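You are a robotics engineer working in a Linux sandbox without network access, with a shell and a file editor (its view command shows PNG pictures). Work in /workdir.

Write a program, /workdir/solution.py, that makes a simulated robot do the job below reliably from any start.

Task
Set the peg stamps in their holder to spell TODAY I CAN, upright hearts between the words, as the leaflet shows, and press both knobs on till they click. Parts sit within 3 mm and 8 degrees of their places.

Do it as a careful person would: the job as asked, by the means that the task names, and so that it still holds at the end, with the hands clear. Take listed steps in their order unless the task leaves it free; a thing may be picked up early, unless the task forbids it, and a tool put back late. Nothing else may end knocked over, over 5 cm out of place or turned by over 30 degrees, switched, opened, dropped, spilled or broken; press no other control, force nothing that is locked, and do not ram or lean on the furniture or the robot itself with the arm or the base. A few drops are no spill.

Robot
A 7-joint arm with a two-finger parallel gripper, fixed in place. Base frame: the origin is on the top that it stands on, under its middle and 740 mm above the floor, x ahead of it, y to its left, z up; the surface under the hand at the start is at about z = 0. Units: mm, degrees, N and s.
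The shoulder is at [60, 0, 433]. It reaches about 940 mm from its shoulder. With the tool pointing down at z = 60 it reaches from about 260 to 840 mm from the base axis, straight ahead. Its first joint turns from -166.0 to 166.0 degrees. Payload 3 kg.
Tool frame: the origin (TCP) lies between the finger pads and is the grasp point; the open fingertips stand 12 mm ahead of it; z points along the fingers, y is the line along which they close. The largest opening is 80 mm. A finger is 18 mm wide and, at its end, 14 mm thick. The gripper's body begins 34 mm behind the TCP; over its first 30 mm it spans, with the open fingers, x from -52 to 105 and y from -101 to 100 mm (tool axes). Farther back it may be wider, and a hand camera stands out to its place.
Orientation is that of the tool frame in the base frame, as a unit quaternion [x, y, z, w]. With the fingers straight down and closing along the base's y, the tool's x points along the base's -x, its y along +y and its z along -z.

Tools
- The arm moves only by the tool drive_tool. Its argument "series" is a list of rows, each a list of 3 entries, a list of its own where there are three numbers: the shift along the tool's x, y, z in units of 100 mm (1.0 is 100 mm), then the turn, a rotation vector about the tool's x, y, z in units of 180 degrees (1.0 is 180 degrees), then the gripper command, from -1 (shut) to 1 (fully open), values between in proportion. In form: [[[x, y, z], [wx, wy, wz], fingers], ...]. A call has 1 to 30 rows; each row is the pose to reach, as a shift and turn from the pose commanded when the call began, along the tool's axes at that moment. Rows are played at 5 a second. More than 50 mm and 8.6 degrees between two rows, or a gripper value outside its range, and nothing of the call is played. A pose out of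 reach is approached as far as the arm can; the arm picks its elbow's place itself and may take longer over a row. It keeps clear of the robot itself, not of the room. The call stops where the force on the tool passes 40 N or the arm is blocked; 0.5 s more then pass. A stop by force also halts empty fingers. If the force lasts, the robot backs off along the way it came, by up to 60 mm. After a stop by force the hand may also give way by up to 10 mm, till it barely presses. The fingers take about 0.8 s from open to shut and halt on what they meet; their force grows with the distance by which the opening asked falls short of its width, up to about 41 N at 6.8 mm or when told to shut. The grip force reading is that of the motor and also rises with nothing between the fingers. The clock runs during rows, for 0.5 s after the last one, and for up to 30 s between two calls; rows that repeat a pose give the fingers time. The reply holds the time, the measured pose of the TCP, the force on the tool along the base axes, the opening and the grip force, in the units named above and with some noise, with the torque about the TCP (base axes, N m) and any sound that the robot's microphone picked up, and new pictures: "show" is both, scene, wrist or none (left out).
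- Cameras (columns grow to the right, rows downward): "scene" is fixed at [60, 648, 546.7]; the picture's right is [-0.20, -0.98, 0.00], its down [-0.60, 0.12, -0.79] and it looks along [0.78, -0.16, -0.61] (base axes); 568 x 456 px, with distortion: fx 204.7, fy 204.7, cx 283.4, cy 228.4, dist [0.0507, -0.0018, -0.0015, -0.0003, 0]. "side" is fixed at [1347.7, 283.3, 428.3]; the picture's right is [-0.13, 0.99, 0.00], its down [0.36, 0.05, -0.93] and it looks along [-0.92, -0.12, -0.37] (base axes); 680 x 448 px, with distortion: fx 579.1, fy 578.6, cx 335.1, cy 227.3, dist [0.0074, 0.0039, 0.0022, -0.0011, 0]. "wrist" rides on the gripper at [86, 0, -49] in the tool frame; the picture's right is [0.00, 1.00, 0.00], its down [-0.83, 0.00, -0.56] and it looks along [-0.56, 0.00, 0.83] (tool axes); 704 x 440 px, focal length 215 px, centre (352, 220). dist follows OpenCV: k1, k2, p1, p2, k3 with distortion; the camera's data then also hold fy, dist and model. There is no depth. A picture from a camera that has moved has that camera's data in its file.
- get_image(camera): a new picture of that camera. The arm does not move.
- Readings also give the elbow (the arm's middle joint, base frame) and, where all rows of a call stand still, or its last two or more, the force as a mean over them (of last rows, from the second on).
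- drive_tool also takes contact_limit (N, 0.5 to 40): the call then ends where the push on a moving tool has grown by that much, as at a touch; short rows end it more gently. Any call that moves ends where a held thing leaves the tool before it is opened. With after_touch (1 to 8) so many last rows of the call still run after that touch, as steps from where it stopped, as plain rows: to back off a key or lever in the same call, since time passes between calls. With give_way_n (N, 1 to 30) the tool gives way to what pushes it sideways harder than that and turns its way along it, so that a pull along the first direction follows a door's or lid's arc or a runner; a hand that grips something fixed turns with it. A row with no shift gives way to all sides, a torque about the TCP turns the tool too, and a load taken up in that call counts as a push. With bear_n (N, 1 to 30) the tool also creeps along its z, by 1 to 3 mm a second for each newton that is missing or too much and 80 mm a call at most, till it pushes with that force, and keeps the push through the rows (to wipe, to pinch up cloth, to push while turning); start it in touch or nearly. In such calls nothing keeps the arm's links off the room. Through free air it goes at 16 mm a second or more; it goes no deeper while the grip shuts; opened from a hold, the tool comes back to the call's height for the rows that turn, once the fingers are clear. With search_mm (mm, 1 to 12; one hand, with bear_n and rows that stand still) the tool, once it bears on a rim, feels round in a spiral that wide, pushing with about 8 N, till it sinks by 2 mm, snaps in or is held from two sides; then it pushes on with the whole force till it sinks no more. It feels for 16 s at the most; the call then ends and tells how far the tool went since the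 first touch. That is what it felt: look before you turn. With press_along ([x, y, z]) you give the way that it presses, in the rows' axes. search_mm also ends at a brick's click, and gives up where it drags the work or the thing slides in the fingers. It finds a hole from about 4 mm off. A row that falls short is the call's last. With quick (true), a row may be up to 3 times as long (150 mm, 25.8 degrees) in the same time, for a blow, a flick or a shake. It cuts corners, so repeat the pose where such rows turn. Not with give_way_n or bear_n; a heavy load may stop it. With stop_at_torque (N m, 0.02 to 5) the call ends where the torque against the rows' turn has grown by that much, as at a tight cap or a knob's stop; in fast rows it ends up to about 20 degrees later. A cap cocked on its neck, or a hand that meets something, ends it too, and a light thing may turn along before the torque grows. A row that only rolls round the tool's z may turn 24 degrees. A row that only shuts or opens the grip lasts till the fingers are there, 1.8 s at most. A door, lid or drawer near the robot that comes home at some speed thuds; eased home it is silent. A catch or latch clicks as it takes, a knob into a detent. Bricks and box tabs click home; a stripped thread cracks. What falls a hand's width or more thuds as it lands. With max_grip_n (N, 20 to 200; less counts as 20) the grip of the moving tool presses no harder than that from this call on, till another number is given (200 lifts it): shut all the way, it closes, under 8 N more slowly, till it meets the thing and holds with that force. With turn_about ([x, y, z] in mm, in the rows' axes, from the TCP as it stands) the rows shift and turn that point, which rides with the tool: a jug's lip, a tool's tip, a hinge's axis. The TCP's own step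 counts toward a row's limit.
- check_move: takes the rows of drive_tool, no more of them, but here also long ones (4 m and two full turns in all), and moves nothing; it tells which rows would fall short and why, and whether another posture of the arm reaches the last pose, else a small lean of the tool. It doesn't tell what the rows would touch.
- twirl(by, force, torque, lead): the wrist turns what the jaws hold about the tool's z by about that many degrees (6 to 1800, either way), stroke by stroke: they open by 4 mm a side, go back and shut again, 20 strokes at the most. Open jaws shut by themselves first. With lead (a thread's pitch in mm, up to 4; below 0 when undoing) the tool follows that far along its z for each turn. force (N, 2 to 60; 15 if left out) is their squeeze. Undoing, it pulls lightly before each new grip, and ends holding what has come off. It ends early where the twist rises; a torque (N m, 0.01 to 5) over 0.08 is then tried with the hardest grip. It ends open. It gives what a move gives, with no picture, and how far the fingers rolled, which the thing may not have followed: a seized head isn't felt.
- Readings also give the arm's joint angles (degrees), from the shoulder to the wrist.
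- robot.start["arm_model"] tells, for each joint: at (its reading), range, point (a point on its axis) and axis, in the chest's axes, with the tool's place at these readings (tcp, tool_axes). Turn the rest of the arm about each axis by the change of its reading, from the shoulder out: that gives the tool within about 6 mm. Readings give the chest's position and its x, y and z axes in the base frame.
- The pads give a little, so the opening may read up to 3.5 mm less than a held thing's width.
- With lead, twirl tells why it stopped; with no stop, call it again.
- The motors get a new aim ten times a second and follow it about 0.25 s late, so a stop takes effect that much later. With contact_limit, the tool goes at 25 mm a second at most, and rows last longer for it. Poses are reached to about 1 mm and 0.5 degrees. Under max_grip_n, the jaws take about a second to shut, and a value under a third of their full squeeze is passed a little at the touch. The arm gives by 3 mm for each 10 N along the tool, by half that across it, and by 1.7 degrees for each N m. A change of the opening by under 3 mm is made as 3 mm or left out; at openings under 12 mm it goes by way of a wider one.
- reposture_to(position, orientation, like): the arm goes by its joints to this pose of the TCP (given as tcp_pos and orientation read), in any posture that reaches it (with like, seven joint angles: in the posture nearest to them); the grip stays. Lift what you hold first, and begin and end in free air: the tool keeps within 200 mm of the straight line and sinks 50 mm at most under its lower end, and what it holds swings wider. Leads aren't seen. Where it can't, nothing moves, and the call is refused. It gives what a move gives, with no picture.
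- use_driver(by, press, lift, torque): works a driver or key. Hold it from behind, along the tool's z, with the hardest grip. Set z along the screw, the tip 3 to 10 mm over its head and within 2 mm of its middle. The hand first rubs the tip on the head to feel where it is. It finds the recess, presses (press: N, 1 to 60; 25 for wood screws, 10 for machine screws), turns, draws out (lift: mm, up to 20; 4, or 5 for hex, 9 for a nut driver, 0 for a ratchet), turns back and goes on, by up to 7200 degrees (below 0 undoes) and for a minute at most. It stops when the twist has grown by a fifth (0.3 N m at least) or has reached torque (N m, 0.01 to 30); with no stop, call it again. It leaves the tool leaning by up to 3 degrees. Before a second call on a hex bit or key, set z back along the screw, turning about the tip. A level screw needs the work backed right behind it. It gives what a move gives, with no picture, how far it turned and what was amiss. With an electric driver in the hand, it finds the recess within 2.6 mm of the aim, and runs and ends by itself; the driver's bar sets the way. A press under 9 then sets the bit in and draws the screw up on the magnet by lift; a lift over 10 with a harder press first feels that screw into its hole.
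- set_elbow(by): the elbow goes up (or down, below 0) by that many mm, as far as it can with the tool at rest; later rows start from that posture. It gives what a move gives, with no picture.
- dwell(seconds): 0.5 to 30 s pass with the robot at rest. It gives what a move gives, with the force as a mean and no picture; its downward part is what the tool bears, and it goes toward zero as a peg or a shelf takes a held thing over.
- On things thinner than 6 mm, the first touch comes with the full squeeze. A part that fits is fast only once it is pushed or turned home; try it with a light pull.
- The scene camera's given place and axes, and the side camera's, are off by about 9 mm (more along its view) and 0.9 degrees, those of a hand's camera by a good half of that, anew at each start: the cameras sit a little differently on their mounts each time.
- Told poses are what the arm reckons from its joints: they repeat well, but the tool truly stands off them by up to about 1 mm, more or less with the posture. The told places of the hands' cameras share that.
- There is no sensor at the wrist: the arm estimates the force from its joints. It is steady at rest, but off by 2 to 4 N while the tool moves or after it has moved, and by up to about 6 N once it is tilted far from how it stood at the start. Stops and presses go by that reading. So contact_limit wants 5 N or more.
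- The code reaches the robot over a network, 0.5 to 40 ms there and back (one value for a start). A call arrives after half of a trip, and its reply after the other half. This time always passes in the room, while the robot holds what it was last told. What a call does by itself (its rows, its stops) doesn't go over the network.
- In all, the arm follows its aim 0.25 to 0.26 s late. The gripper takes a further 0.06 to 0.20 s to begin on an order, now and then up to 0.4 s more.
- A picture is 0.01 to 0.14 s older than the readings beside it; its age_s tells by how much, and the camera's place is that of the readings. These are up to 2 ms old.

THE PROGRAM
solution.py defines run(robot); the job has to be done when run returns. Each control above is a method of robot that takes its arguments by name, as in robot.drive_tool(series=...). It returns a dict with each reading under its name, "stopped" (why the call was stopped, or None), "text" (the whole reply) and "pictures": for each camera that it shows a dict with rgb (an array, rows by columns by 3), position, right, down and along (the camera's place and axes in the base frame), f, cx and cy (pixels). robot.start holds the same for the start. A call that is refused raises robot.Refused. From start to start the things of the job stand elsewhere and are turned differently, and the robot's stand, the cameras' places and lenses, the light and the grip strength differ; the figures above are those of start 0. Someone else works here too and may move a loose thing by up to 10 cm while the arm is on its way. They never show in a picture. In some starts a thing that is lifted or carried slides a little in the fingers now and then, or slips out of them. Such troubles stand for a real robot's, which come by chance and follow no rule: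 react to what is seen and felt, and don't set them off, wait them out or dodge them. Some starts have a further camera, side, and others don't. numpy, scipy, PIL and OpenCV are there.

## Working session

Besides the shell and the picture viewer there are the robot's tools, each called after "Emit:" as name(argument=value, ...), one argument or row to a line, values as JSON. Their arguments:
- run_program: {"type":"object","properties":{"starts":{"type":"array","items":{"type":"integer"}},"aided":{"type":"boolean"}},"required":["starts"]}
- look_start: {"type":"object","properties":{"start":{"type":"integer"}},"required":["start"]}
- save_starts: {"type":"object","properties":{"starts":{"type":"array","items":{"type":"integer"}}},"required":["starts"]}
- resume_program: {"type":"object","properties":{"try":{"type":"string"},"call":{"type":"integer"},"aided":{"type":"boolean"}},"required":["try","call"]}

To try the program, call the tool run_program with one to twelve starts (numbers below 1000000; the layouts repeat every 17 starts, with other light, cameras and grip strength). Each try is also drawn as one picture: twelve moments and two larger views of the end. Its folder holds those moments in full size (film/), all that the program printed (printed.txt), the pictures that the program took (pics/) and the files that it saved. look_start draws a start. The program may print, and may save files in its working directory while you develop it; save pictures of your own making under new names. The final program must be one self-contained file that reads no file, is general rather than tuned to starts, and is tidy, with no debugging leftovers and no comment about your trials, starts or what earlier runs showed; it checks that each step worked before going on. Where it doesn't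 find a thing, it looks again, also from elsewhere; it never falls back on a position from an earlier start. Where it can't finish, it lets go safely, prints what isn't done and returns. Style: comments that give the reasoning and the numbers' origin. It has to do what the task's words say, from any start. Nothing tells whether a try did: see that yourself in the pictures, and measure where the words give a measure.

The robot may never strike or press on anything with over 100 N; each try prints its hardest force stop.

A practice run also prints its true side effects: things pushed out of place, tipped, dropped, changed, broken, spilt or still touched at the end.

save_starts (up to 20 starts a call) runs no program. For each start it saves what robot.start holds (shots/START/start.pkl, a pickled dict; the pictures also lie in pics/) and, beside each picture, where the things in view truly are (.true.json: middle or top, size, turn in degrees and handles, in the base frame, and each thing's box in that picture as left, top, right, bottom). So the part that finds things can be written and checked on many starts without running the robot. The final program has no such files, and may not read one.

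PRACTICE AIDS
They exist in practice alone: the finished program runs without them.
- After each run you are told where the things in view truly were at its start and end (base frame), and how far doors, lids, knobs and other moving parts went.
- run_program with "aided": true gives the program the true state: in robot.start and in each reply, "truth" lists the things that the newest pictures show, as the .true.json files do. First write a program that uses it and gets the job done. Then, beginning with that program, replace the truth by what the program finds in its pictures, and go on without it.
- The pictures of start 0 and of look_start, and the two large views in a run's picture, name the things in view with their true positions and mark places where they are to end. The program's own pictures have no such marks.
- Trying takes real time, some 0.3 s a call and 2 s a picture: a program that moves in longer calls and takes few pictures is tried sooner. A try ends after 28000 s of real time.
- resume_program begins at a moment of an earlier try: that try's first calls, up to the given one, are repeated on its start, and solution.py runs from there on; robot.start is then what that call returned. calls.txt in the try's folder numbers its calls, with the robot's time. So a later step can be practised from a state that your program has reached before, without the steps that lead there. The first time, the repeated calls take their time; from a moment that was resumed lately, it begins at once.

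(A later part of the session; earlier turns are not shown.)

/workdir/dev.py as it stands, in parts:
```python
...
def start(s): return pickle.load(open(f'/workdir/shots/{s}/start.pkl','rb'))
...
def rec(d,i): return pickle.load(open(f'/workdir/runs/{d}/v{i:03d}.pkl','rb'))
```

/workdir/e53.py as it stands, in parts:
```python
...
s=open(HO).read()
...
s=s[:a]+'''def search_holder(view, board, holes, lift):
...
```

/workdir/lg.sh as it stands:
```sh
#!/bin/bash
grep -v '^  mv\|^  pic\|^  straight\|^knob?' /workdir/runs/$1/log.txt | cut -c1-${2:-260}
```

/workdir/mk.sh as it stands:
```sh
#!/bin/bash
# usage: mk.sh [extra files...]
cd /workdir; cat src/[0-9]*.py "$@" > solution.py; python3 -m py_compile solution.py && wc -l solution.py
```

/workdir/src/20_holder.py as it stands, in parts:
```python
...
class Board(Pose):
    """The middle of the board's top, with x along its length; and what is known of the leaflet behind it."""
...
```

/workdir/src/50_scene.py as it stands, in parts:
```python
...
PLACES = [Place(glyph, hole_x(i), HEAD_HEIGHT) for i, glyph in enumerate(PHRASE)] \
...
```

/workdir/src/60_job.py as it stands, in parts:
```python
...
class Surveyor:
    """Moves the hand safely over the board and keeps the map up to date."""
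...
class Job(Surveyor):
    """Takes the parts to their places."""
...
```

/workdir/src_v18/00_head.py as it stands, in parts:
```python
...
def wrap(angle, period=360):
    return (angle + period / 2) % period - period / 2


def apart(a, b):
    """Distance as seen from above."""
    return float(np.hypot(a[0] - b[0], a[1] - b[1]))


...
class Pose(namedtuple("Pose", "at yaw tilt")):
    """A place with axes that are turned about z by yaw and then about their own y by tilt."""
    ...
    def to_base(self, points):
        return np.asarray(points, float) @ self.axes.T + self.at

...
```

```bash
cd /workdir; ./lg.sh 020_start103 200 | grep -v '^holder\|^held\|true held' | head -70; grep -h "^pick" runs/020_*/log.txt | grep -v "shift=0" | cut -c1-220
```

```text
cal [-6.57  1.05 -9.73 -0.53  0.38 -0.14] Pose(at=array([555.5 , 111.43,  22.  ]), yaw=178.40132141884303, tilt=0.0) [1.   0.97 0.97 1.   0.97 1.  ]
stock [('O', [794.0, 95.0, 37.0], 86), ('D', [702.0, 231.0, 37.0], 270), ('knob', [499.0, 238.0, 37.0], -2), ('knob', [592.0, 223.0, 37.0], 0), ('*', [389.0, 241.0, 37.0], 178), ('C', [808.0, 159.0, 3
pick T Pose(at=array([295.62, 163.76,  37.  ]), yaw=87.35792800209812, tilt=0.0) Grasp(turn=180, tilt=0, shift=0) True
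pick T Pose(at=array([295.62, 163.76,  37.  ]), yaw=87.35792800209812, tilt=0.0) Grasp(turn=180, tilt=-10, shift=0) True
pick T Pose(at=array([295.62, 163.76,  37.  ]), yaw=87.35792800209812, tilt=0.0) Grasp(turn=180, tilt=10, shift=0) True
seat Place(name='T', x=-125.0, z=16.0) short -0.1 [ 0.56 -0.41 -0.1 ]
seated ('T', array([0.65, 0.27, 0.  ]), np.float64(0.7677451010076481))
pick O Pose(at=array([793.71,  94.73,  37.  ]), yaw=85.97033440987524, tilt=0.0) Grasp(turn=180, tilt=0, shift=0) True
seat Place(name='O', x=-100.0, z=16.0) short -0.1 [ 0.27  0.22 -0.1 ]
seated ('O', array([ 0.67, -0.06,  0.  ]), np.float64(0.42345293532295614))
pick D Pose(at=array([702.05, 231.12,  37.  ]), yaw=90.1123406724796, tilt=0.0) Grasp(turn=180, tilt=0, shift=0) True
seat Place(name='D', x=-75.0, z=16.0) short -0.7 [ 0.22  0.02 -0.7 ]
seated ('D', array([0.01, 0.06, 0.  ]), np.float64(0.09562375292017578))
pick A Pose(at=array([875.43,  87.86,  37.  ]), yaw=91.11702953412679, tilt=0.0) Grasp(turn=90, tilt=-20, shift=0) True
seat Place(name='A', x=-50.0, z=16.0) short 0.5 [-0.04 -0.29  0.47]
seated ('A', array([-0.09, -0.16,  0.  ]), np.float64(0.18413392702103692))
pick Y Pose(at=array([812.41, 236.58,  37.  ]), yaw=137.79804437878326, tilt=0.0) Grasp(turn=90, tilt=-10, shift=0) True
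seat Place(name='Y', x=-25.0, z=16.0) short 0.3 [-0.51 -0.01  0.3 ]
seated ('Y', array([-0.12,  0.07,  0.  ]), np.float64(0.7082317058022625))
pick * Pose(at=array([388.73, 240.99,  37.  ]), yaw=88.28269530503422, tilt=0.0) Grasp(turn=270, tilt=0, shift=0) True
seat Place(name='*', x=0.0, z=16.0) short 0.0 [0.5  0.31 0.  ]
seated ('*', array([0.54, 0.38, 0.  ]), np.float64(-0.26274477391200435))
pick I Pose(at=array([236.95, 175.49,  37.  ]), yaw=92.91710343391303, tilt=0.0) Grasp(turn=270, tilt=-10, shift=0) True
seat Place(name='I', x=25.0, z=16.0) short -0.1 [ 0.21 -0.32 -0.1 ]
seated ('I', array([ 0.56, -0.27,  0.  ]), np.float64(-0.05362506107400122))
pick * Pose(at=array([876.87, 157.71,  37.  ]), yaw=88.46461691848513, tilt=0.0) Grasp(turn=270, tilt=20, shift=0) True
seat Place(name='*', x=50.0, z=16.0) short 0.2 [ 0.01 -0.11  0.2 ]
seated ('*', array([ 0.57, -0.14,  0.  ]), np.float64(-1.4217896197389166))
pick C Pose(at=array([806.98, 159.74,  37.  ]), yaw=88.19407089895118, tilt=0.0) Grasp(turn=0, tilt=0, shift=0) True
seat Place(name='C', x=75.0, z=16.0) short 13.5 [-0.37  0.18 13.5 ]
searched 0.4 [-1.17 -2.42  0.4 ]
seated ('C', array([-0.24,  0.5 ,  0.  ]), np.float64(-0.005865063180181096))
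pick A Pose(at=array([238.74, 245.51,  37.  ]), yaw=82.63138305211643, tilt=0.0) Grasp(turn=90, tilt=0, shift=0) True
seat Place(name='A', x=100.0, z=16.0) short 14.7 [ 0.35  1.42 14.7 ]
searched -0.2 [ 0.75  0.32 -0.2 ]
seated ('A', array([0.51, 0.48, 0.  ]), np.float64(-0.672288176042116))
pick N Pose(at=array([305.05, 103.07,  37.  ]), yaw=84.10213135556631, tilt=0.0) Grasp(turn=90, tilt=0, shift=0) True
pick N Pose(at=array([294.39,  49.4 ,  37.  ]), yaw=85.91876481519787, tilt=0.0) Grasp(turn=90, tilt=10, shift=0) True
seat Place(name='N', x=125.0, z=16.0) short -0.7 [-0.18  0.16 -0.66]
seated ('N', array([0.28, 0.64, 0.  ]), np.float64(0.0827349767562282))
pick knob Pose(at=array([591.43, 223.77,  37.  ]), yaw=-5.029508531439671, tilt=0.0) Grasp(turn=195, tilt=0, shift=0) True
seat Place(name='knob', x=-162.0, z=31.0) short 1.2 [0.05 0.08 1.2 ]
pick knob Pose(at=array([498.93, 238.62,  37.  ]), yaw=-0.27459253508390125, tilt=0.0) Grasp(turn=195, tilt=0, shift=0) True
seat Place(name='knob', x=162.0, z=31.0) short 1.2 [ 0.4  -0.16  1.2 ]
stock [('B', [879.0, 228.0, 37.0], 179), ('E', [309.0, 244.0, 37.0], 186), ('R', [235.0, 105.0, 37.0], 179)] ['T', 'O', 'D', 'A', 'Y', '*', 'I', '*', 'C', 'A', 'N', 'knob', 'knob']
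```

```bash
cd /workdir; python3 - <<'EOF'
from dev import *
st=start(103); r=rec('020_start103',30)
open('res.py','w').write(f'''

_run=run
class _Proxy:
    def __init__(s,r):
        s._r=r; s.start=dict(r.start); s.start['arm_model']={st['arm_model']!r}
    def __getattr__(s,n): return getattr(s._r,n)
_init=Job.__init__
def _i(self,robot):
    _init(self,robot)
    self.calibrated=True; self.mount=np.array({r['mount'].tolist()}); self.gains=np.array({r['gains'].tolist()})
    self.scene.board=Board({r['board'][0].tolist()},{r['board'][1]}); self.scene.board.leaflet_sides=(1,)
    self.scene.holder=Pose([555,109.5,22],178.4); self.scene.filled=set(PLACES[:11])-{{PLACES[3]}}
Job.__init__=_i
def run(robot): _run(_Proxy(robot))
''')
EOF
./mk.sh dbg.py res.py; tail -3 runs/018_start103/calls.txt
```

```text
1918 solution.py
445 646.1 s drive_tool
446 647.3 s reposture_to
447 647.3 s get_image
```

Emit:
resume_program(
  try="018_start103",
  call=447,
  aided=true,
)

```text
start 103: the program ran to its end; ended at 826 s after 118 calls; force stops 0; side effects: none; picture: runs/021_start103/film.png
truly, at the start (base frame, mm): stamp holder middle [555.0, 112.0, 19.0], turned 178.0 degrees; letter t stamp middle [296.0, 164.0, 22.0], turned -93.0 degrees; letter o stamp middle [793.0, 95.0, 22.0], turned 86.0 degrees; letter d stamp middle [702.0, 232.0, 22.0], turned -90.0 degrees; letter a stamp middle [239.0, 245.0, 22.0], turned 172.0 degrees; letter y stamp middle [812.0, 237.0, 22.0], turned 48.0 degrees; heart stamp middle [877.0, 158.0, 22.0], turned -2.0 degrees; letter i stamp middle [237.0, 175.0, 22.0], turned -177.0 degrees; heart stamp middle [389.0, 241.0, 22.0], turned 178.0 degrees; letter c stamp middle [807.0, 160.0, 22.0], turned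 88.0 degrees; letter a stamp middle [875.0, 88.0, 22.0], turned -179.0 degrees; letter n stamp middle [305.0, 104.0, 22.0], turned 174.0 degrees; holder knob middle [591.0, 224.0, 22.0], turned 65.0 degrees; holder knob middle [499.0, 238.0, 22.0], turned 178.0 degrees; prompt stamp leaflet middle [494.0, -176.0, 133.0], turned 179.0 degrees
truly, at the end (base frame, mm): stamp holder middle [555.0, 109.0, 19.0], turned 178.0 degrees; letter t stamp middle [680.0, 106.0, 23.0], turned 178.0 degrees; letter o stamp middle [655.0, 107.0, 23.0], turned 178.0 degrees; letter d stamp middle [630.0, 108.0, 23.0], turned 179.0 degrees; letter a stamp middle [455.0, 112.0, 23.0], turned 178.0 degrees; letter y stamp middle [580.0, 108.0, 23.0], turned 179.0 degrees; heart stamp middle [505.0, 111.0, 23.0], turned 179.0 degrees; letter i stamp middle [530.0, 110.0, 23.0], turned 178.0 degrees; heart stamp middle [555.0, 110.0, 23.0], turned 179.0 degrees; letter c stamp middle [480.0, 111.0, 23.0], turned 179.0 degrees; letter a stamp middle [605.0, 108.0, 23.0], turned 179.0 degrees; letter n stamp middle [430.0, 113.0, 23.0], turned 179.0 degrees; holder knob middle [717.0, 105.0, 38.0], turned 44.0 degrees; holder knob middle [393.0, 114.0, 38.0], turned 163.0 degrees; letter r stamp middle [235.0, 105.0, 22.0], turned 178.0 degrees; letter e stamp middle [309.0, 243.0, 22.0], turned -175.0 degrees
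Done: the holder reads TODAY I CAN and both knobs have clicked.
```

```bash
cd /workdir; grep -n "pick A" runs/021_start103/log.txt | head; awk '/pick A/{f=1} f' runs/021_start103/log.txt | head -48 | cut -c1-230
```

```text
26:pick A Pose(at=array([932.13,  49.07,  37.  ]), yaw=89.07828321265231, tilt=0.0) Grasp(turn=270, tilt=42, shift=np.int64(-18)) False
54:pick A Pose(at=array([677.71, 223.21,  37.  ]), yaw=394.86461563925184, tilt=0.0) Grasp(turn=270, tilt=0, shift=0) True
pick A Pose(at=array([932.13,  49.07,  37.  ]), yaw=89.07828321265231, tilt=0.0) Grasp(turn=270, tilt=42, shift=np.int64(-18)) False
  mv t704 [911.5  49.4  80. ] -0.9 42.0 err [-0.1 -0.7  0.1] F [1.2, 0.1, -0.4] gap 35.0 0.1 q [5, 82, -4, 54, -7, 2, -166]   
  pic 4
  mv t706 [911.9  49.4  61.4] -1.6 42.0 err [-0.1  0.  -0.1] F [1.8, -0.8, -0.4] gap 35.0 0.1 q [5, 86, -5, 49, -6, 3, -165]   
  mv t707 [911.9  49.4  37.4] -1.6 42.0 err [-0.5 -0.1 -0.1] F [1.0, -0.1, 0.4] gap 35.0 0.0 q [5, 93, -5, 39, -7, 6, -165] {'contact_limit': 8}  
  mv t708 [911.9  49.4  37.4] -1.6 42.0 err [-0.4  0.   0.1] F [0.9, 0.0, 0.9] gap 21.9 31.9 q [5, 93, -5, 39, -7, 6, -165]   
  pic 5
  true held letter a stamp [0.42 0.14 0.5 ] yaw 0 tilt 0 exp 0
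held [-0.6  -0.05  0.5 ] 0.7 1.0
  mv t710 [911.9  49.4  80.4] -1.6 42.0 err [-0.   0.4 -0.5] F [2.0, 0.9, -1.2] gap 21.9 32.5 q [5, 82, -5, 54, -8, 2, -164]   
  mv t712 [816.1 116.1  80.4] -44.5 9.3 err [-1.  -0.1  0.1] F [-0.2, -0.4, 1.4] gap 21.9 32.4 q [21, 68, -16, 67, 10, 42, -127]   
  mv t713 [788.8 135.1  80.4] -56.8 0.0 err [-0.4  0.6  0.2] F [0.1, -1.4, 0.9] gap 21.9 32.1 q [20, 65, -13, 69, 16, 47, -120]   
  mv t716 [665.6 220.9  80.4] -56.8 42.0 err [0.1 0.2 0.4] F [0.7, -0.6, 0.4] gap 21.9 31.7 q [70, 68, -45, 101, 0, 29, -79]   
  mv t716 [665.6 220.9  80. ] -56.8 42.0 err [ 0.1 -0.1 -0.4] F [1.4, -1.4, 0.7] gap 21.9 31.9 q [70, 68, -45, 101, 0, 29, -79]   
  straighten [ 70.  68. -45. 101.   0.  29. -79.] [ 50.  56. -25.  99. -39.  36. -55.] [-0.1 -0.4 -0.1]
  pic 6
  true held letter a stamp [-2.45  0.26 -2.98] yaw 0 tilt 10 exp 0
held [-3.    0.04  4.06] 1.6 1.0
  mv t721 [665.3 241.   80. ] -55.1 42.0 err [-0.3  0.4 -0.3] F [0.3, -1.3, 0.9] gap 21.9 32.0 q [50, 56, -24, 97, -39, 36, -55]   
  pic 7
  true held letter a stamp [-2.84  0.24  0.46] yaw -1 tilt 10 exp 0
knob? [591.15 223.54  37.  ] 0.97 1.5
held [-0.51  0.15  0.47] 1.1 1.0
  mv t723 [665.3 241.   55.7] -55.1 42.0 err [-0.4 -0.  -0.6] F [-0.4, -1.5, 1.9] gap 21.9 32.2 q [50, 60, -24, 95, -39, 36, -54]   
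  mv t726 [665.3 241.   36.7] -55.1 42.0 err [0.3 0.8 5.1] F [0.7, -0.4, 2.2] gap 21.9 32.1 q [50, 62, -24, 94, -39, 35, -54] {'contact_limit': 6} stopped in row 10: the force on the tool changed by as much as was ask 
aside ToolPose(at=array([665.29, 241.04,  41.71]), yaw=304.86461563925184, tilt=42.0) -0.16438370252367918 0.1
  mv t727 [665.6 241.8  41.8] -55.3 42.1 err [ 0.   0.  -0.1] F [0.8, -0.4, 1.6] gap 33.8 0.1 q [50, 62, -24, 94, -39, 35, -54]   
  mv t728 [665.6 241.8  80. ] -55.3 42.1 err [-0.5 -0.9 -0.3] F [2.5, -0.3, 0.3] gap 33.8 0.1 q [50, 56, -24, 97, -40, 37, -55]   
pick A Pose(at=array([677.71, 223.21,  37.  ]), yaw=394.86461563925184, tilt=0.0) Grasp(turn=270, tilt=0, shift=0) True
  mv t730 [677.7 223.2  80. ] -55.1 0.0 err [ 0.1 -1.1 -0.2] F [0.1, 0.0, 0.7] gap 33.8 0.1 q [10, 51, 10, 98, -14, 32, -97]   
  pic 8
knob? [591.27 223.64  37.  ] 1.0 0.8
  mv t732 [674.7 228.3  58.5] -55.4 0.0 err [-0.7 -0.8 -0.4] F [0.3, -0.9, 0.3] gap 33.8 0.1 q [11, 54, 9, 96, -14, 31, -96]   
  mv t733 [674.7 228.3  34.5] -55.4 0.0 err [-0.1 -0.9 -0.4] F [0.1, 0.0, 2.0] gap 33.8 0.1 q [12, 57, 9, 94, -15, 30, -96] {'contact_limit': 8}  
  mv t734 [674.7 228.3  34.5] -55.4 0.0 err [-0.2 -0.9 -0.5] F [-0.4, -0.6, 2.2] gap 22.3 32.3 q [12, 57, 9, 94, -15, 30, -95]   
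  pic 9
  true held letter a stamp [-0.12 -0.07  0.5 ] yaw 1 tilt 0 exp 0
held [-0.65 -0.39  0.26] 0.1 1.0
  mv t736 [674.7 228.3  80. ] -55.4 0.0 err [-0.3 -0.9 -0.4] F [-0.4, -0.8, 0.5] gap 22.3 32.6 q [11, 51, 10, 98, -14, 32, -95]   
  mv t738 [605.5 107.8  80. ] -1.5 -0.1 err [-0.5 -1.2  0.3] F [0.4, -0.5, 0.9] gap 22.3 32.3 q [-9, 42, 17, 120, -31, 22, -146]   
  straighten [  -9.   42.   17.  120.  -31.   22. -146.] [  13.   40.   -1.  121.    3.   19. -169.] [-0.   0.3 -0.2]
  pic 10
  true held letter a stamp [ 0.17 -0.11 -0.3 ] yaw 1 tilt 0 exp 0
held [-0.62  0.11  0.76] -0.6 0.92
holder Pose(at=array([554.96, 108.72,  22.  ]), yaw=178.53298217262557, tilt=0.0) 0.93
  mv t742 [605.6 107.4  58. ] -1.5 -0.1 err [-0.1  0.1 -0.1] F [0.0, -1.5, 0.5] gap 22.3 32.0 q [12, 43, -1, 120, 2, 17, -169]   
  mv t745 [605.6 107.4  31. ] -1.5 -0.1 err [-0.2 -0.1  4.1] F [0.4, -1.0, 3.1] gap 22.3 32.0 q [12, 47, -1, 118, 2, 16, -168] {'contact_limit': 6} stopped in row 14: the force on the tool changed by as much as was ask 
seat Place(name='A', x=-50.0, z=16.0) short 0.1 [-0.2  -0.12  0.1 ]
```

```bash
cd /workdir; cat > chk.py <<'EOF'


# ---- development only: verdict from the truth
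_run0=run
def run(robot):
    T={}
    stock=Surveyor.take_stock; lk=Surveyor.look
    def _s2(self): T.clear(); stock(self)
    def _l2(self):
        v=lk(self)
        for t in v.truth or []: T[(t['name'],)+tuple(np.round(np.array(t['centre'])/12))]=t
        return v
    Surveyor.take_stock=_s2; Surveyor.look=_l2
    _run0(robot)
    H=[t for t in T.values() if t['name']=='stamp holder']; L=[t for t in T.values() if 'leaflet' in t['name']]
    if not H: return print('VERDICT none')
    h=Pose(H[-1]['centre'],H[-1]['yaw'])
    best=None
    for flip in (0,180):
        hh=Pose(h.at,h.yaw+flip); s=''; worst=[0,0]
        for p in PLACES:
            c=[t for t in T.values() if t['name']!='stamp holder' and 'board' not in t['name'] and apart(t['centre'],hh.to_base([p.x,0,0]))<6]
            if not c: s+='_'; continue
            t=c[-1]; n=t['name']; n='k' if 'knob' in n else '*' if 'heart' in n else n.split()[1].upper()
            a=0 if n=='k' else abs(wrap(t['yaw']-hh.yaw,180 if n in 'ION' else 360))
            ok=abs(t['centre'][2]-(38 if n=='k' else 22.5))<1.1 and a<5 and t['tilt']<4
            s+=n if ok else '?'; worst=np.maximum(worst,[apart(t['centre'],hh.to_base([p.x,0,0])),a])
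        if best is None or s=='TODAY*I*CANkk' or s.count('?')<best[0].count('?'): best=(s,worst)
    print('VERDICT',best[0],np.round(best[1],1))
EOF
./mk.sh dbg.py chk.py
```

```text
1932 solution.py
```

Emit:
run_program(
  starts=[112,113,114,115,116,117,118,119,120,121,122,123],
  aided=true,
)

```text
start 112: the program ran to its end; ended at 585 s after 407 calls; force stops 0; side effects: none; picture: runs/022_start112/film.png
truly, at the start (base frame, mm): stamp holder middle [437.0, 326.0, 19.0], turned 42.0 degrees; letter t stamp middle [660.0, 452.0, 22.0], turned 42.0 degrees; letter o stamp middle [224.0, 172.0, 22.0], turned 34.0 degrees; letter d stamp middle [394.0, 119.0, 22.0], turned 132.0 degrees; letter a stamp middle [759.0, 446.0, 22.0], turned 36.0 degrees; letter y stamp middle [330.0, 81.0, 22.0], turned 72.0 degrees; heart stamp middle [250.0, 67.0, 22.0], turned -78.0 degrees; letter i stamp middle [712.0, 498.0, 22.0], turned 47.0 degrees; heart stamp middle [646.0, 370.0, 22.0], turned 56.0 degrees; letter c stamp middle [288.0, 118.0, 22.0], turned -48.0 degrees; letter a stamp middle [189.0, 123.0, 22.0], turned 45.0 degrees; letter n stamp middle [613.0, 504.0, 22.0], turned 38.0 degrees; holder knob middle [476.0, 192.0, 22.0], turned 42.0 degrees; holder knob middle [565.0, 273.0, 22.0], turned 42.0 degrees; letter b stamp middle [283.0, 19.0, 22.0], turned 42.0 degrees; stamping board middle [461.0, 299.0, 3.0], turned 42.0 degrees
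truly, at the end (base frame, mm): stamp holder middle [437.0, 326.0, 19.0], turned 42.0 degrees; letter t stamp middle [344.0, 242.0, 23.0], turned 42.0 degrees; letter o stamp middle [363.0, 258.0, 23.0], turned 42.0 degrees; letter d stamp middle [381.0, 275.0, 23.0], turned 42.0 degrees; letter a stamp middle [512.0, 392.0, 23.0], turned 42.0 degrees; letter y stamp middle [419.0, 308.0, 23.0], turned 42.0 degrees; heart stamp middle [475.0, 360.0, 23.0], turned 42.0 degrees; letter i stamp middle [456.0, 343.0, 23.0], turned 42.0 degrees; heart stamp middle [437.0, 325.0, 23.0], turned 42.0 degrees; letter c stamp middle [493.0, 376.0, 23.0], turned 42.0 degrees; letter a stamp middle [400.0, 292.0, 23.0], turned 42.0 degrees; letter n stamp middle [531.0, 409.0, 23.0], turned 42.0 degrees; holder knob middle [317.0, 217.0, 38.0], turned 84.0 degrees; holder knob middle [558.0, 434.0, 38.0], turned 55.0 degrees; letter b stamp middle [283.0, 19.0, 22.0], turned 42.0 degrees; stamping board middle [461.0, 300.0, 3.0], turned 42.0 degrees
Looking again: the stamp is not seen in its place.
Done: the holder reads TODAY I CAN and both knobs have clicked.
VERDICT TODAY*I*CANkk [1.4 0. ]

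start 113: the program ran to its end; ended at 467 s after 343 calls; force stops 0; side effects: none; picture: runs/022_start113/film.png
truly, at the start (base frame, mm): stamp holder middle [547.0, 133.0, 19.0], turned 180.0 degrees; letter t stamp middle [297.0, 189.0, 22.0], turned 180.0 degrees; letter o stamp middle [797.0, 117.0, 22.0], turned -176.0 degrees; letter d stamp middle [717.0, 258.0, 22.0], turned -90.0 degrees; letter a stamp middle [227.0, 259.0, 22.0], turned 174.0 degrees; letter y stamp middle [797.0, 257.0, 22.0], turned 180.0 degrees; heart stamp middle [867.0, 187.0, 22.0], turned 0.0 degrees; letter i stamp middle [246.0, 202.0, 22.0], turned -136.0 degrees; heart stamp middle [377.0, 259.0, 22.0], turned 180.0 degrees; letter c stamp middle [797.0, 187.0, 22.0], turned 90.0 degrees; letter a stamp middle [884.0, 125.0, 22.0], turned -85.0 degrees; letter n stamp middle [297.0, 119.0, 22.0], turned 176.0 degrees; holder knob middle [574.0, 246.0, 22.0], turned -169.0 degrees; holder knob middle [487.0, 258.0, 22.0], turned 180.0 degrees; letter e stamp middle [297.0, 259.0, 22.0], turned -173.0 degrees; letter r stamp middle [227.0, 119.0, 22.0], turned 180.0 degrees
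truly, at the end (base frame, mm): stamp holder middle [545.0, 132.0, 19.0], turned 180.0 degrees; letter t stamp middle [671.0, 133.0, 23.0], turned -180.0 degrees; letter o stamp middle [646.0, 133.0, 23.0], turned 180.0 degrees; letter d stamp middle [621.0, 133.0, 23.0], turned -180.0 degrees; letter a stamp middle [446.0, 132.0, 23.0], turned -180.0 degrees; letter y stamp middle [571.0, 132.0, 23.0], turned -180.0 degrees; heart stamp middle [496.0, 132.0, 23.0], turned -180.0 degrees; letter i stamp middle [520.0, 132.0, 23.0], turned -180.0 degrees; heart stamp middle [546.0, 132.0, 23.0], turned 180.0 degrees; letter c stamp middle [470.0, 132.0, 23.0], turned 180.0 degrees; letter a stamp middle [596.0, 132.0, 23.0], turned 180.0 degrees; letter n stamp middle [420.0, 132.0, 23.0], turned -180.0 degrees; holder knob middle [707.0, 132.0, 38.0], turned -162.0 degrees; holder knob middle [383.0, 132.0, 38.0], turned 168.0 degrees; letter e stamp middle [297.0, 259.0, 22.0], turned -173.0 degrees; letter r stamp middle [227.0, 119.0, 22.0], turned 180.0 degrees
Done: the holder reads TODAY I CAN and both knobs have clicked.
VERDICT TODAY*I*CANkk [1.4 0. ]

start 114: the program ran to its end; ended at 427 s after 331 calls; force stops 0; side effects: none; picture: runs/022_start114/film.png
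truly, at the start (base frame, mm): stamp holder middle [507.0, -219.0, 19.0], turned 134.0 degrees; letter t stamp middle [371.0, -1.0, 22.0], turned 134.0 degrees; letter o stamp middle [671.0, -408.0, 22.0], turned 138.0 degrees; letter d stamp middle [718.0, -267.0, 22.0], turned 42.0 degrees; letter a stamp middle [373.0, 98.0, 22.0], turned 128.0 degrees; letter y stamp middle [766.0, -326.0, 22.0], turned -53.0 degrees; heart stamp middle [770.0, -409.0, 22.0], turned -46.0 degrees; letter i stamp middle [323.0, 49.0, 22.0], turned 139.0 degrees; heart stamp middle [477.0, -10.0, 22.0], turned 134.0 degrees; letter c stamp middle [718.0, -372.0, 22.0], turned -97.0 degrees; letter a stamp middle [720.0, -458.0, 22.0], turned 137.0 degrees; letter n stamp middle [321.0, -50.0, 22.0], turned 130.0 degrees; holder knob middle [638.0, -174.0, 22.0], turned 134.0 degrees; holder knob middle [565.0, -104.0, 22.0], turned 160.0 degrees; prompt stamp leaflet middle [244.0, -367.0, 133.0], turned 146.0 degrees; stamping board middle [532.0, -194.0, 3.0], turned 134.0 degrees
truly, at the end (base frame, mm): stamp holder middle [507.0, -219.0, 19.0], turned 134.0 degrees; letter t stamp middle [594.0, -309.0, 23.0], turned 134.0 degrees; letter o stamp middle [577.0, -291.0, 23.0], turned 134.0 degrees; letter d stamp middle [560.0, -272.0, 23.0], turned 134.0 degrees; letter a stamp middle [437.0, -148.0, 23.0], turned 134.0 degrees; letter y stamp middle [524.0, -237.0, 23.0], turned 134.0 degrees; heart stamp middle [472.0, -183.0, 23.0], turned 134.0 degrees; letter i stamp middle [490.0, -200.0, 23.0], turned 134.0 degrees; heart stamp middle [507.0, -219.0, 23.0], turned 134.0 degrees; letter c stamp middle [455.0, -165.0, 23.0], turned 134.0 degrees; letter a stamp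 middle [542.0, -254.0, 23.0], turned 134.0 degrees; letter n stamp middle [419.0, -129.0, 23.0], turned 135.0 degrees; holder knob middle [620.0, -335.0, 38.0], turned 140.0 degrees; holder knob middle [394.0, -103.0, 38.0], turned 146.0 degrees; letter r stamp middle [273.0, 0.0, 22.0], turned 134.0 degrees; letter e stamp middle [422.0, 48.0, 22.0], turned 141.0 degrees
Looking again: the part has slipped out of the fingers.
Done: the holder reads TODAY I CAN and both knobs have clicked.
VERDICT TODAY*I*CANkk [1.3 1. ]

start 115: the program ran to its end; ended at 525 s after 384 calls; force stops 0; side effects: none; picture: runs/022_start115/film.png
truly, at the start (base frame, mm): stamp holder middle [512.0, -183.0, 19.0], turned -1.0 degrees; letter t stamp middle [762.0, -223.0, 22.0], turned -24.0 degrees; letter o stamp middle [253.0, -150.0, 22.0], turned 118.0 degrees; letter d stamp middle [341.0, -305.0, 22.0], turned 89.0 degrees; letter a stamp middle [846.0, -295.0, 22.0], turned -80.0 degrees; letter y stamp middle [261.0, -304.0, 22.0], turned -1.0 degrees; heart stamp middle [173.0, -217.0, 22.0], turned -19.0 degrees; letter i stamp middle [832.0, -241.0, 22.0], turned 4.0 degrees; heart stamp middle [681.0, -310.0, 22.0], turned -1.0 degrees; letter c stamp middle [262.0, -234.0, 22.0], turned -91.0 degrees; letter a stamp middle [174.0, -168.0, 22.0], turned 27.0 degrees; letter n stamp middle [763.0, -171.0, 22.0], turned -5.0 degrees; holder knob middle [436.0, -289.0, 22.0], turned -74.0 degrees; holder knob middle [571.0, -308.0, 22.0], turned -1.0 degrees; prompt stamp leaflet middle [507.0, 133.0, 133.0], turned -7.0 degrees; stamping board middle [512.0, -218.0, 3.0], turned -1.0 degrees
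truly, at the end (base frame, mm): stamp holder middle [512.0, -183.0, 19.0], turned -1.0 degrees; letter t stamp middle [388.0, -181.0, 23.0], turned 0.0 degrees; letter o stamp middle [412.0, -181.0, 23.0], turned 179.0 degrees; letter d stamp middle [437.0, -182.0, 23.0], turned 0.0 degrees; letter a stamp middle [613.0, -184.0, 23.0], turned -1.0 degrees; letter y stamp middle [488.0, -182.0, 23.0], turned -1.0 degrees; heart stamp middle [563.0, -183.0, 23.0], turned -1.0 degrees; letter i stamp middle [538.0, -183.0, 23.0], turned -1.0 degrees; heart stamp middle [513.0, -183.0, 23.0], turned 0.0 degrees; letter c stamp middle [588.0, -184.0, 23.0], turned 0.0 degrees; letter a stamp middle [462.0, -182.0, 23.0], turned -1.0 degrees; letter n stamp middle [637.0, -184.0, 23.0], turned -1.0 degrees; holder knob middle [350.0, -181.0, 38.0], turned 164.0 degrees; holder knob middle [674.0, -184.0, 38.0], turned 17.0 degrees; letter b stamp middle [191.0, -304.0, 22.0], turned -1.0 degrees; stamping board middle [512.0, -218.0, 3.0], turned -1.0 degrees
Looking again: the stamp is not seen in its place.
Looking again: the stamp is not seen in its place.
Done: the holder reads TODAY I CAN and both knobs have clicked.
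VERDICT TODAY*I*CANkk [1.8 1. ]

start 116: the program ran to its end; ended at 437 s after 325 calls; force stops 0; side effects: none; picture: runs/022_start116/film.png
truly, at the start (base frame, mm): stamp holder middle [483.0, -265.0, 19.0], turned 135.0 degrees; letter t stamp middle [344.0, -50.0, 22.0], turned 135.0 degrees; letter o stamp middle [650.0, -451.0, 22.0], turned 139.0 degrees; letter d stamp middle [691.0, -295.0, 22.0], turned -135.0 degrees; letter a stamp middle [343.0, 49.0, 22.0], turned 129.0 degrees; letter y stamp middle [738.0, -365.0, 22.0], turned 51.0 degrees; heart stamp middle [744.0, -467.0, 22.0], turned 178.0 degrees; letter i stamp middle [300.0, -13.0, 22.0], turned 41.0 degrees; heart stamp middle [436.0, -46.0, 22.0], turned 141.0 degrees; letter c stamp middle [699.0, -402.0, 22.0], turned 45.0 degrees; letter a stamp middle [699.0, -501.0, 22.0], turned 138.0 degrees; letter n stamp middle [294.0, -99.0, 22.0], turned 131.0 degrees; holder knob middle [592.0, -220.0, 22.0], turned 80.0 degrees; holder knob middle [528.0, -134.0, 22.0], turned 135.0 degrees; letter e stamp middle [393.0, 0.0, 22.0], turned 142.0 degrees; stamping board middle [507.0, -240.0, 3.0], turned 135.0 degrees
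truly, at the end (base frame, mm): stamp holder middle [481.0, -265.0, 19.0], turned 135.0 degrees; letter t stamp middle [571.0, -353.0, 23.0], turned 135.0 degrees; letter o stamp middle [552.0, -335.0, 23.0], turned 135.0 degrees; letter d stamp middle [535.0, -317.0, 23.0], turned 136.0 degrees; letter a stamp middle [410.0, -195.0, 23.0], turned 135.0 degrees; letter y stamp middle [499.0, -283.0, 23.0], turned 136.0 degrees; heart stamp middle [446.0, -230.0, 23.0], turned 135.0 degrees; letter i stamp middle [464.0, -247.0, 23.0], turned 136.0 degrees; heart stamp middle [481.0, -265.0, 23.0], turned 136.0 degrees; letter c stamp middle [428.0, -212.0, 23.0], turned 136.0 degrees; letter a stamp middle [517.0, -300.0, 23.0], turned 136.0 degrees; letter n stamp middle [392.0, -177.0, 23.0], turned 136.0 degrees; holder knob middle [596.0, -379.0, 38.0], turned 67.0 degrees; holder knob middle [366.0, -151.0, 38.0], turned 122.0 degrees; letter e stamp middle [393.0, 0.0, 22.0], turned 142.0 degrees; letter r stamp middle [245.0, -50.0, 22.0], turned 135.0 degrees
Done: the holder reads TODAY I CAN and both knobs have clicked.
VERDICT TODAY*I*CANkk [1.7 1. ]

start 117: the program ran to its end; ended at 536 s after 385 calls; force stops 0; side effects: none; picture: runs/022_start117/film.png
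truly, at the start (base frame, mm): stamp holder middle [404.0, -260.0, 19.0], turned 0.0 degrees; letter t stamp middle [654.0, -314.0, 22.0], turned 0.0 degrees; letter o stamp middle [134.0, -244.0, 22.0], turned -141.0 degrees; letter d stamp middle [234.0, -385.0, 22.0], turned 90.0 degrees; letter a stamp middle [741.0, -365.0, 22.0], turned 126.0 degrees; letter y stamp middle [152.0, -368.0, 22.0], turned 116.0 degrees; heart stamp middle [84.0, -315.0, 22.0], turned -180.0 degrees; letter i stamp middle [724.0, -314.0, 22.0], turned 5.0 degrees; heart stamp middle [574.0, -385.0, 22.0], turned 0.0 degrees; letter c stamp middle [144.0, -297.0, 22.0], turned 24.0 degrees; letter a stamp middle [84.0, -245.0, 22.0], turned 3.0 degrees; letter n stamp middle [654.0, -244.0, 22.0], turned -4.0 degrees; holder knob middle [331.0, -369.0, 22.0], turned -18.0 degrees; holder knob middle [464.0, -385.0, 22.0], turned 0.0 degrees; letter b stamp middle [84.0, -385.0, 22.0], turned 0.0 degrees; stamping board middle [404.0, -295.0, 3.0], turned 0.0 degrees
truly, at the end (base frame, mm): stamp holder middle [404.0, -259.0, 19.0], turned 0.0 degrees; letter t stamp middle [280.0, -259.0, 23.0], turned 0.0 degrees; letter o stamp middle [305.0, -259.0, 23.0], turned -180.0 degrees; letter d stamp middle [330.0, -259.0, 23.0], turned 0.0 degrees; letter a stamp middle [505.0, -260.0, 23.0], turned 0.0 degrees; letter y stamp middle [380.0, -259.0, 23.0], turned 0.0 degrees; heart stamp middle [455.0, -259.0, 23.0], turned 0.0 degrees; letter i stamp middle [430.0, -259.0, 23.0], turned 0.0 degrees; heart stamp middle [404.0, -259.0, 23.0], turned 0.0 degrees; letter c stamp middle [479.0, -259.0, 23.0], turned 0.0 degrees; letter a stamp middle [355.0, -260.0, 23.0], turned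 0.0 degrees; letter n stamp middle [529.0, -259.0, 23.0], turned 0.0 degrees; holder knob middle [242.0, -259.0, 38.0], turned 9.0 degrees; holder knob middle [566.0, -259.0, 38.0], turned -9.0 degrees; letter b stamp middle [84.0, -385.0, 22.0], turned 0.0 degrees; stamping board middle [404.0, -295.0, 3.0], turned 0.0 degrees
Looking again: the part has slipped out of the fingers.
Done: the holder reads TODAY I CAN and both knobs have clicked.
VERDICT TODAY*I*CANkk [1.4 0. ]

start 118: the program ran to its end; ended at 481 s after 355 calls; force stops 0; side effects: none; picture: runs/022_start118/film.png
truly, at the start (base frame, mm): stamp holder middle [449.0, -310.0, 19.0], turned -43.0 degrees; letter t stamp middle [318.0, -101.0, 22.0], turned 138.0 degrees; letter o stamp middle [641.0, -489.0, 22.0], turned 142.0 degrees; letter d stamp middle [676.0, -332.0, 22.0], turned -132.0 degrees; letter a stamp middle [314.0, -2.0, 22.0], turned 132.0 degrees; letter y stamp middle [735.0, -386.0, 22.0], turned 138.0 degrees; heart stamp middle [740.0, -485.0, 22.0], turned -42.0 degrees; letter i stamp middle [267.0, -70.0, 22.0], turned -23.0 degrees; heart stamp middle [425.0, -103.0, 22.0], turned 138.0 degrees; letter c stamp middle [668.0, -444.0, 22.0], turned 73.0 degrees; letter a stamp middle [694.0, -512.0, 22.0], turned -116.0 degrees; letter n stamp middle [263.0, -133.0, 22.0], turned -77.0 degrees; holder knob middle [595.0, -258.0, 22.0], turned 138.0 degrees; holder knob middle [506.0, -177.0, 22.0], turned 138.0 degrees; letter e stamp middle [366.0, -49.0, 22.0], turned 145.0 degrees; letter r stamp middle [220.0, -105.0, 22.0], turned 138.0 degrees
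truly, at the end (base frame, mm): stamp holder middle [449.0, -310.0, 19.0], turned -43.0 degrees; letter t stamp middle [541.0, -396.0, 23.0], turned 137.0 degrees; letter o stamp middle [523.0, -379.0, 23.0], turned 137.0 degrees; letter d stamp middle [504.0, -361.0, 23.0], turned 137.0 degrees; letter a stamp middle [376.0, -242.0, 23.0], turned 137.0 degrees; letter y stamp middle [467.0, -327.0, 23.0], turned 138.0 degrees; heart stamp middle [412.0, -276.0, 23.0], turned 137.0 degrees; letter i stamp middle [431.0, -293.0, 23.0], turned -43.0 degrees; heart stamp middle [449.0, -310.0, 23.0], turned 137.0 degrees; letter c stamp middle [394.0, -260.0, 23.0], turned 137.0 degrees; letter a stamp middle [486.0, -344.0, 23.0], turned 136.0 degrees; letter n stamp middle [358.0, -224.0, 23.0], turned -43.0 degrees; holder knob middle [567.0, -421.0, 38.0], turned 135.0 degrees; holder knob middle [331.0, -200.0, 38.0], turned 128.0 degrees; letter e stamp middle [366.0, -49.0, 22.0], turned 145.0 degrees; letter r stamp middle [220.0, -105.0, 22.0], turned 138.0 degrees
Done: the holder reads TODAY I CAN and both knobs have clicked.
VERDICT TODAY*I*CANkk [1.2 1. ]

start 119: the program ran to its end; ended at 526 s after 376 calls; force stops 0; side effects: none; picture: runs/022_start119/film.png
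truly, at the start (base frame, mm): stamp holder middle [527.0, 105.0, 19.0], turned -178.0 degrees; letter t stamp middle [276.0, 152.0, 22.0], turned -178.0 degrees; letter o stamp middle [778.0, 97.0, 22.0], turned -174.0 degrees; letter d stamp middle [693.0, 235.0, 22.0], turned -88.0 degrees; letter a stamp middle [204.0, 220.0, 22.0], turned 176.0 degrees; letter y stamp middle [773.0, 237.0, 22.0], turned -178.0 degrees; heart stamp middle [846.0, 169.0, 22.0], turned 2.0 degrees; letter i stamp middle [206.0, 150.0, 22.0], turned -173.0 degrees; heart stamp middle [354.0, 224.0, 22.0], turned -178.0 degrees; letter c stamp middle [776.0, 167.0, 22.0], turned 92.0 degrees; letter a stamp middle [848.0, 99.0, 22.0], turned -175.0 degrees; letter n stamp middle [271.0, 98.0, 22.0], turned -65.0 degrees; holder knob middle [584.0, 231.0, 22.0], turned -178.0 degrees; holder knob middle [464.0, 228.0, 22.0], turned -178.0 degrees; prompt stamp leaflet middle [579.0, -182.0, 133.0], turned 173.0 degrees
truly, at the end (base frame, mm): stamp holder middle [521.0, 106.0, 19.0], turned -179.0 degrees; letter t stamp middle [647.0, 108.0, 23.0], turned -179.0 degrees; letter o stamp middle [622.0, 107.0, 23.0], turned -179.0 degrees; letter d stamp middle [596.0, 107.0, 23.0], turned -179.0 degrees; letter a stamp middle [422.0, 104.0, 23.0], turned -179.0 degrees; letter y stamp middle [546.0, 106.0, 23.0], turned -179.0 degrees; heart stamp middle [472.0, 105.0, 23.0], turned -179.0 degrees; letter i stamp middle [497.0, 105.0, 23.0], turned -179.0 degrees; heart stamp middle [522.0, 105.0, 23.0], turned -179.0 degrees; letter c stamp middle [447.0, 104.0, 23.0], turned -179.0 degrees; letter a stamp middle [572.0, 106.0, 23.0], turned -179.0 degrees; letter n stamp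 middle [396.0, 103.0, 23.0], turned 1.0 degrees; holder knob middle [683.0, 109.0, 38.0], turned 179.0 degrees; holder knob middle [359.0, 103.0, 38.0], turned -166.0 degrees; letter e stamp middle [274.0, 222.0, 22.0], turned -171.0 degrees; letter r stamp middle [208.0, 80.0, 22.0], turned -178.0 degrees
Done: the holder reads TODAY I CAN and both knobs have clicked.
VERDICT TODAY*I*CANkk [1.4 0. ]

start 120: the program ran to its end; ended at 421 s after 319 calls; force stops 0; side effects: none; picture: runs/022_start120/film.png
truly, at the start (base frame, mm): stamp holder middle [555.0, 112.0, 19.0], turned 178.0 degrees; letter t stamp middle [296.0, 164.0, 22.0], turned -93.0 degrees; letter o stamp middle [793.0, 95.0, 22.0], turned 86.0 degrees; letter d stamp middle [702.0, 232.0, 22.0], turned -90.0 degrees; letter a stamp middle [239.0, 245.0, 22.0], turned 172.0 degrees; letter y stamp middle [812.0, 237.0, 22.0], turned 48.0 degrees; heart stamp middle [877.0, 158.0, 22.0], turned -2.0 degrees; letter i stamp middle [237.0, 175.0, 22.0], turned -177.0 degrees; heart stamp middle [389.0, 241.0, 22.0], turned 178.0 degrees; letter c stamp middle [807.0, 160.0, 22.0], turned 88.0 degrees; letter a stamp middle [875.0, 88.0, 22.0], turned -179.0 degrees; letter n stamp middle [305.0, 104.0, 22.0], turned 174.0 degrees; holder knob middle [591.0, 224.0, 22.0], turned 65.0 degrees; holder knob middle [499.0, 238.0, 22.0], turned 178.0 degrees; prompt stamp leaflet middle [494.0, -176.0, 133.0], turned 179.0 degrees
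truly, at the end (base frame, mm): stamp holder middle [555.0, 111.0, 19.0], turned 178.0 degrees; letter t stamp middle [680.0, 107.0, 23.0], turned 178.0 degrees; letter o stamp middle [655.0, 108.0, 23.0], turned 178.0 degrees; letter d stamp middle [630.0, 109.0, 23.0], turned 178.0 degrees; letter a stamp middle [455.0, 115.0, 23.0], turned 178.0 degrees; letter y stamp middle [580.0, 110.0, 23.0], turned 178.0 degrees; heart stamp middle [504.0, 113.0, 23.0], turned 178.0 degrees; letter i stamp middle [530.0, 112.0, 23.0], turned 178.0 degrees; heart stamp middle [555.0, 111.0, 23.0], turned 178.0 degrees; letter c stamp middle [480.0, 114.0, 23.0], turned 178.0 degrees; letter a stamp middle [605.0, 110.0, 23.0], turned 178.0 degrees; letter n stamp middle [430.0, 115.0, 23.0], turned 178.0 degrees; holder knob middle [717.0, 106.0, 38.0], turned 59.0 degrees; holder knob middle [393.0, 116.0, 38.0], turned 162.0 degrees; letter r stamp middle [235.0, 106.0, 22.0], turned 178.0 degrees; letter e stamp middle [309.0, 244.0, 22.0], turned -175.0 degrees
Done: the holder reads TODAY I CAN and both knobs have clicked.
VERDICT TODAY*I*CANkk [1.1 0. ]

start 121: the program ran to its end; ended at 479 s after 349 calls; force stops 0; side effects: none; picture: runs/022_start121/film.png
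truly, at the start (base frame, mm): stamp holder middle [538.0, 129.0, 19.0], turned 178.0 degrees; letter t stamp middle [290.0, 193.0, 22.0], turned 178.0 degrees; letter o stamp middle [787.0, 105.0, 22.0], turned -178.0 degrees; letter d stamp middle [714.0, 262.0, 22.0], turned -95.0 degrees; letter a stamp middle [222.0, 265.0, 22.0], turned 172.0 degrees; letter y stamp middle [792.0, 245.0, 22.0], turned 178.0 degrees; heart stamp middle [859.0, 173.0, 22.0], turned -2.0 degrees; letter i stamp middle [220.0, 196.0, 22.0], turned -177.0 degrees; heart stamp middle [362.0, 279.0, 22.0], turned 62.0 degrees; letter c stamp middle [789.0, 175.0, 22.0], turned 88.0 degrees; letter a stamp middle [846.0, 112.0, 22.0], turned -122.0 degrees; letter n stamp middle [287.0, 123.0, 22.0], turned 174.0 degrees; holder knob middle [568.0, 263.0, 22.0], turned -106.0 degrees; holder knob middle [482.0, 256.0, 22.0], turned 178.0 degrees; letter e stamp middle [292.0, 263.0, 22.0], turned -175.0 degrees; letter r stamp middle [217.0, 126.0, 22.0], turned 178.0 degrees
truly, at the end (base frame, mm): stamp holder middle [535.0, 128.0, 19.0], turned 178.0 degrees; letter t stamp middle [661.0, 124.0, 23.0], turned 178.0 degrees; letter o stamp middle [635.0, 125.0, 23.0], turned 179.0 degrees; letter d stamp middle [610.0, 126.0, 23.0], turned 178.0 degrees; letter a stamp middle [435.0, 131.0, 23.0], turned 178.0 degrees; letter y stamp middle [561.0, 127.0, 23.0], turned 178.0 degrees; heart stamp middle [486.0, 130.0, 23.0], turned 178.0 degrees; letter i stamp middle [510.0, 128.0, 23.0], turned 178.0 degrees; heart stamp middle [536.0, 128.0, 23.0], turned 178.0 degrees; letter c stamp middle [461.0, 130.0, 23.0], turned 178.0 degrees; letter a stamp middle [585.0, 126.0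, 23.0], turned 178.0 degrees; letter n stamp middle [410.0, 132.0, 23.0], turned 178.0 degrees; holder knob middle [697.0, 123.0, 38.0], turned -117.0 degrees; holder knob middle [373.0, 133.0, 38.0], turned 160.0 degrees; letter r stamp middle [217.0, 126.0, 22.0], turned 178.0 degrees; letter e stamp middle [292.0, 263.0, 22.0], turned -175.0 degrees
Done: the holder reads TODAY I CAN and both knobs have clicked.
VERDICT TODAY*I*CANkk [1.1 1. ]

start 122: the program ran to its end; ended at 1109 s after 706 calls; force stops 0; side effects: none; picture: runs/022_start122/film.png
truly, at the start (base frame, mm): stamp holder middle [426.0, 334.0, 19.0], turned 46.0 degrees; letter t stamp middle [624.0, 475.0, 22.0], turned -173.0 degrees; letter o stamp middle [241.0, 166.0, 22.0], turned 50.0 degrees; letter d stamp middle [384.0, 112.0, 22.0], turned -121.0 degrees; letter a stamp middle [739.0, 477.0, 22.0], turned 40.0 degrees; letter y stamp middle [342.0, 68.0, 22.0], turned 46.0 degrees; heart stamp middle [243.0, 67.0, 22.0], turned -134.0 degrees; letter i stamp middle [689.0, 525.0, 22.0], turned 51.0 degrees; heart stamp middle [634.0, 369.0, 22.0], turned 46.0 degrees; letter c stamp middle [267.0, 116.0, 22.0], turned -22.0 degrees; letter a stamp middle [186.0, 104.0, 22.0], turned -127.0 degrees; letter n stamp middle [590.0, 524.0, 22.0], turned 42.0 degrees; holder knob middle [474.0, 204.0, 22.0], turned 46.0 degrees; holder knob middle [567.0, 304.0, 22.0], turned -176.0 degrees; prompt stamp leaflet middle [150.0, 505.0, 133.0], turned 37.0 degrees; stamping board middle [451.0, 310.0, 3.0], turned 46.0 degrees
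truly, at the end (base frame, mm): stamp holder middle [426.0, 335.0, 19.0], turned 46.0 degrees; letter t stamp middle [339.0, 245.0, 23.0], turned 46.0 degrees; letter o stamp middle [356.0, 263.0, 23.0], turned 46.0 degrees; letter d stamp middle [373.0, 281.0, 23.0], turned 46.0 degrees; letter a stamp middle [495.0, 406.0, 23.0], turned 46.0 degrees; letter y stamp middle [408.0, 317.0, 23.0], turned 46.0 degrees; heart stamp middle [461.0, 371.0, 23.0], turned 46.0 degrees; letter i stamp middle [444.0, 352.0, 23.0], turned 46.0 degrees; heart stamp middle [426.0, 334.0, 23.0], turned 45.0 degrees; letter c stamp middle [477.0, 388.0, 23.0], turned 46.0 degrees; letter a stamp middle [391.0, 299.0, 23.0], turned 46.0 degrees; letter n stamp middle [513.0, 425.0, 23.0], turned 46.0 degrees; holder knob middle [313.0, 218.0, 38.0], turned 77.0 degrees; holder knob middle [539.0, 451.0, 38.0], turned -145.0 degrees; stamping board middle [451.0, 310.0, 3.0], turned 46.0 degrees; letter b stamp middle [293.0, 18.0, 22.0], turned 46.0 degrees
Looking again: the Y is not where it was.
Taking stock again: no O is on the map.
Taking stock again: the holder is not to be seen.
Taking stock again: the holder is not to be seen.
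Taking stock again: the holder is not to be seen.
Taking stock again: the holder is not to be seen.
Taking stock again: the holder is not to be seen.
Taking stock again: the holder is not to be seen.
Not done: the O is not in its place; the D is not in its place; the A is not in its place; the Y is not in its place; the heart is not in its place; the I is not in its place; the heart is not in its place; the C is not in its place; the A is not in its place; the N is not in its place.
VERDICT TODAY*I*CANkk [1.5 1. ]

start 123: the program ran to its end; ended at 533 s after 386 calls; force stops 0; side effects: none; picture: runs/022_start123/film.png
truly, at the start (base frame, mm): stamp holder middle [502.0, -242.0, 19.0], turned 132.0 degrees; letter t stamp middle [377.0, -19.0, 22.0], turned 132.0 degrees; letter o stamp middle [658.0, -438.0, 22.0], turned 136.0 degrees; letter d stamp middle [702.0, -296.0, 22.0], turned -73.0 degrees; letter a stamp middle [382.0, 80.0, 22.0], turned 126.0 degrees; letter y stamp middle [762.0, -345.0, 22.0], turned 132.0 degrees; heart stamp middle [757.0, -444.0, 22.0], turned -48.0 degrees; letter i stamp middle [349.0, 35.0, 22.0], turned -20.0 degrees; heart stamp middle [482.0, -32.0, 22.0], turned 132.0 degrees; letter c stamp middle [710.0, -392.0, 22.0], turned 42.0 degrees; letter a stamp middle [705.0, -491.0, 22.0], turned 135.0 degrees; letter n stamp middle [334.0, -54.0, 22.0], turned 174.0 degrees; holder knob middle [636.0, -204.0, 22.0], turned 132.0 degrees; holder knob middle [530.0, -112.0, 22.0], turned 111.0 degrees; stamping board middle [529.0, -219.0, 3.0], turned 132.0 degrees; prompt stamp leaflet middle [238.0, -452.0, 133.0], turned 131.0 degrees
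truly, at the end (base frame, mm): stamp holder middle [502.0, -242.0, 19.0], turned 132.0 degrees; letter t stamp middle [586.0, -336.0, 23.0], turned 132.0 degrees; letter o stamp middle [569.0, -317.0, 23.0], turned 132.0 degrees; letter d stamp middle [553.0, -299.0, 23.0], turned 132.0 degrees; letter a stamp middle [436.0, -168.0, 23.0], turned 132.0 degrees; letter y stamp middle [519.0, -261.0, 23.0], turned 131.0 degrees; heart stamp middle [469.0, -205.0, 23.0], turned 133.0 degrees; letter i stamp middle [486.0, -224.0, 23.0], turned -48.0 degrees; heart stamp middle [502.0, -243.0, 23.0], turned 132.0 degrees; letter c stamp middle [452.0, -187.0, 23.0], turned 132.0 degrees; letter a stamp middle [536.0, -280.0, 23.0], turned 132.0 degrees; letter n stamp middle [418.0, -149.0, 23.0], turned 132.0 degrees; holder knob middle [610.0, -363.0, 38.0], turned -165.0 degrees; holder knob middle [394.0, -122.0, 38.0], turned 106.0 degrees; letter r stamp middle [278.0, -14.0, 22.0], turned 132.0 degrees; letter e stamp middle [429.0, 27.0, 22.0], turned 139.0 degrees
Looking again: the stamp is not seen in its place.
Looking again: the stamp is not seen in its place.
Done: the holder reads TODAY I CAN and both knobs have clicked.
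VERDICT TODAY*I*CANkk [1.5 1. ]
```

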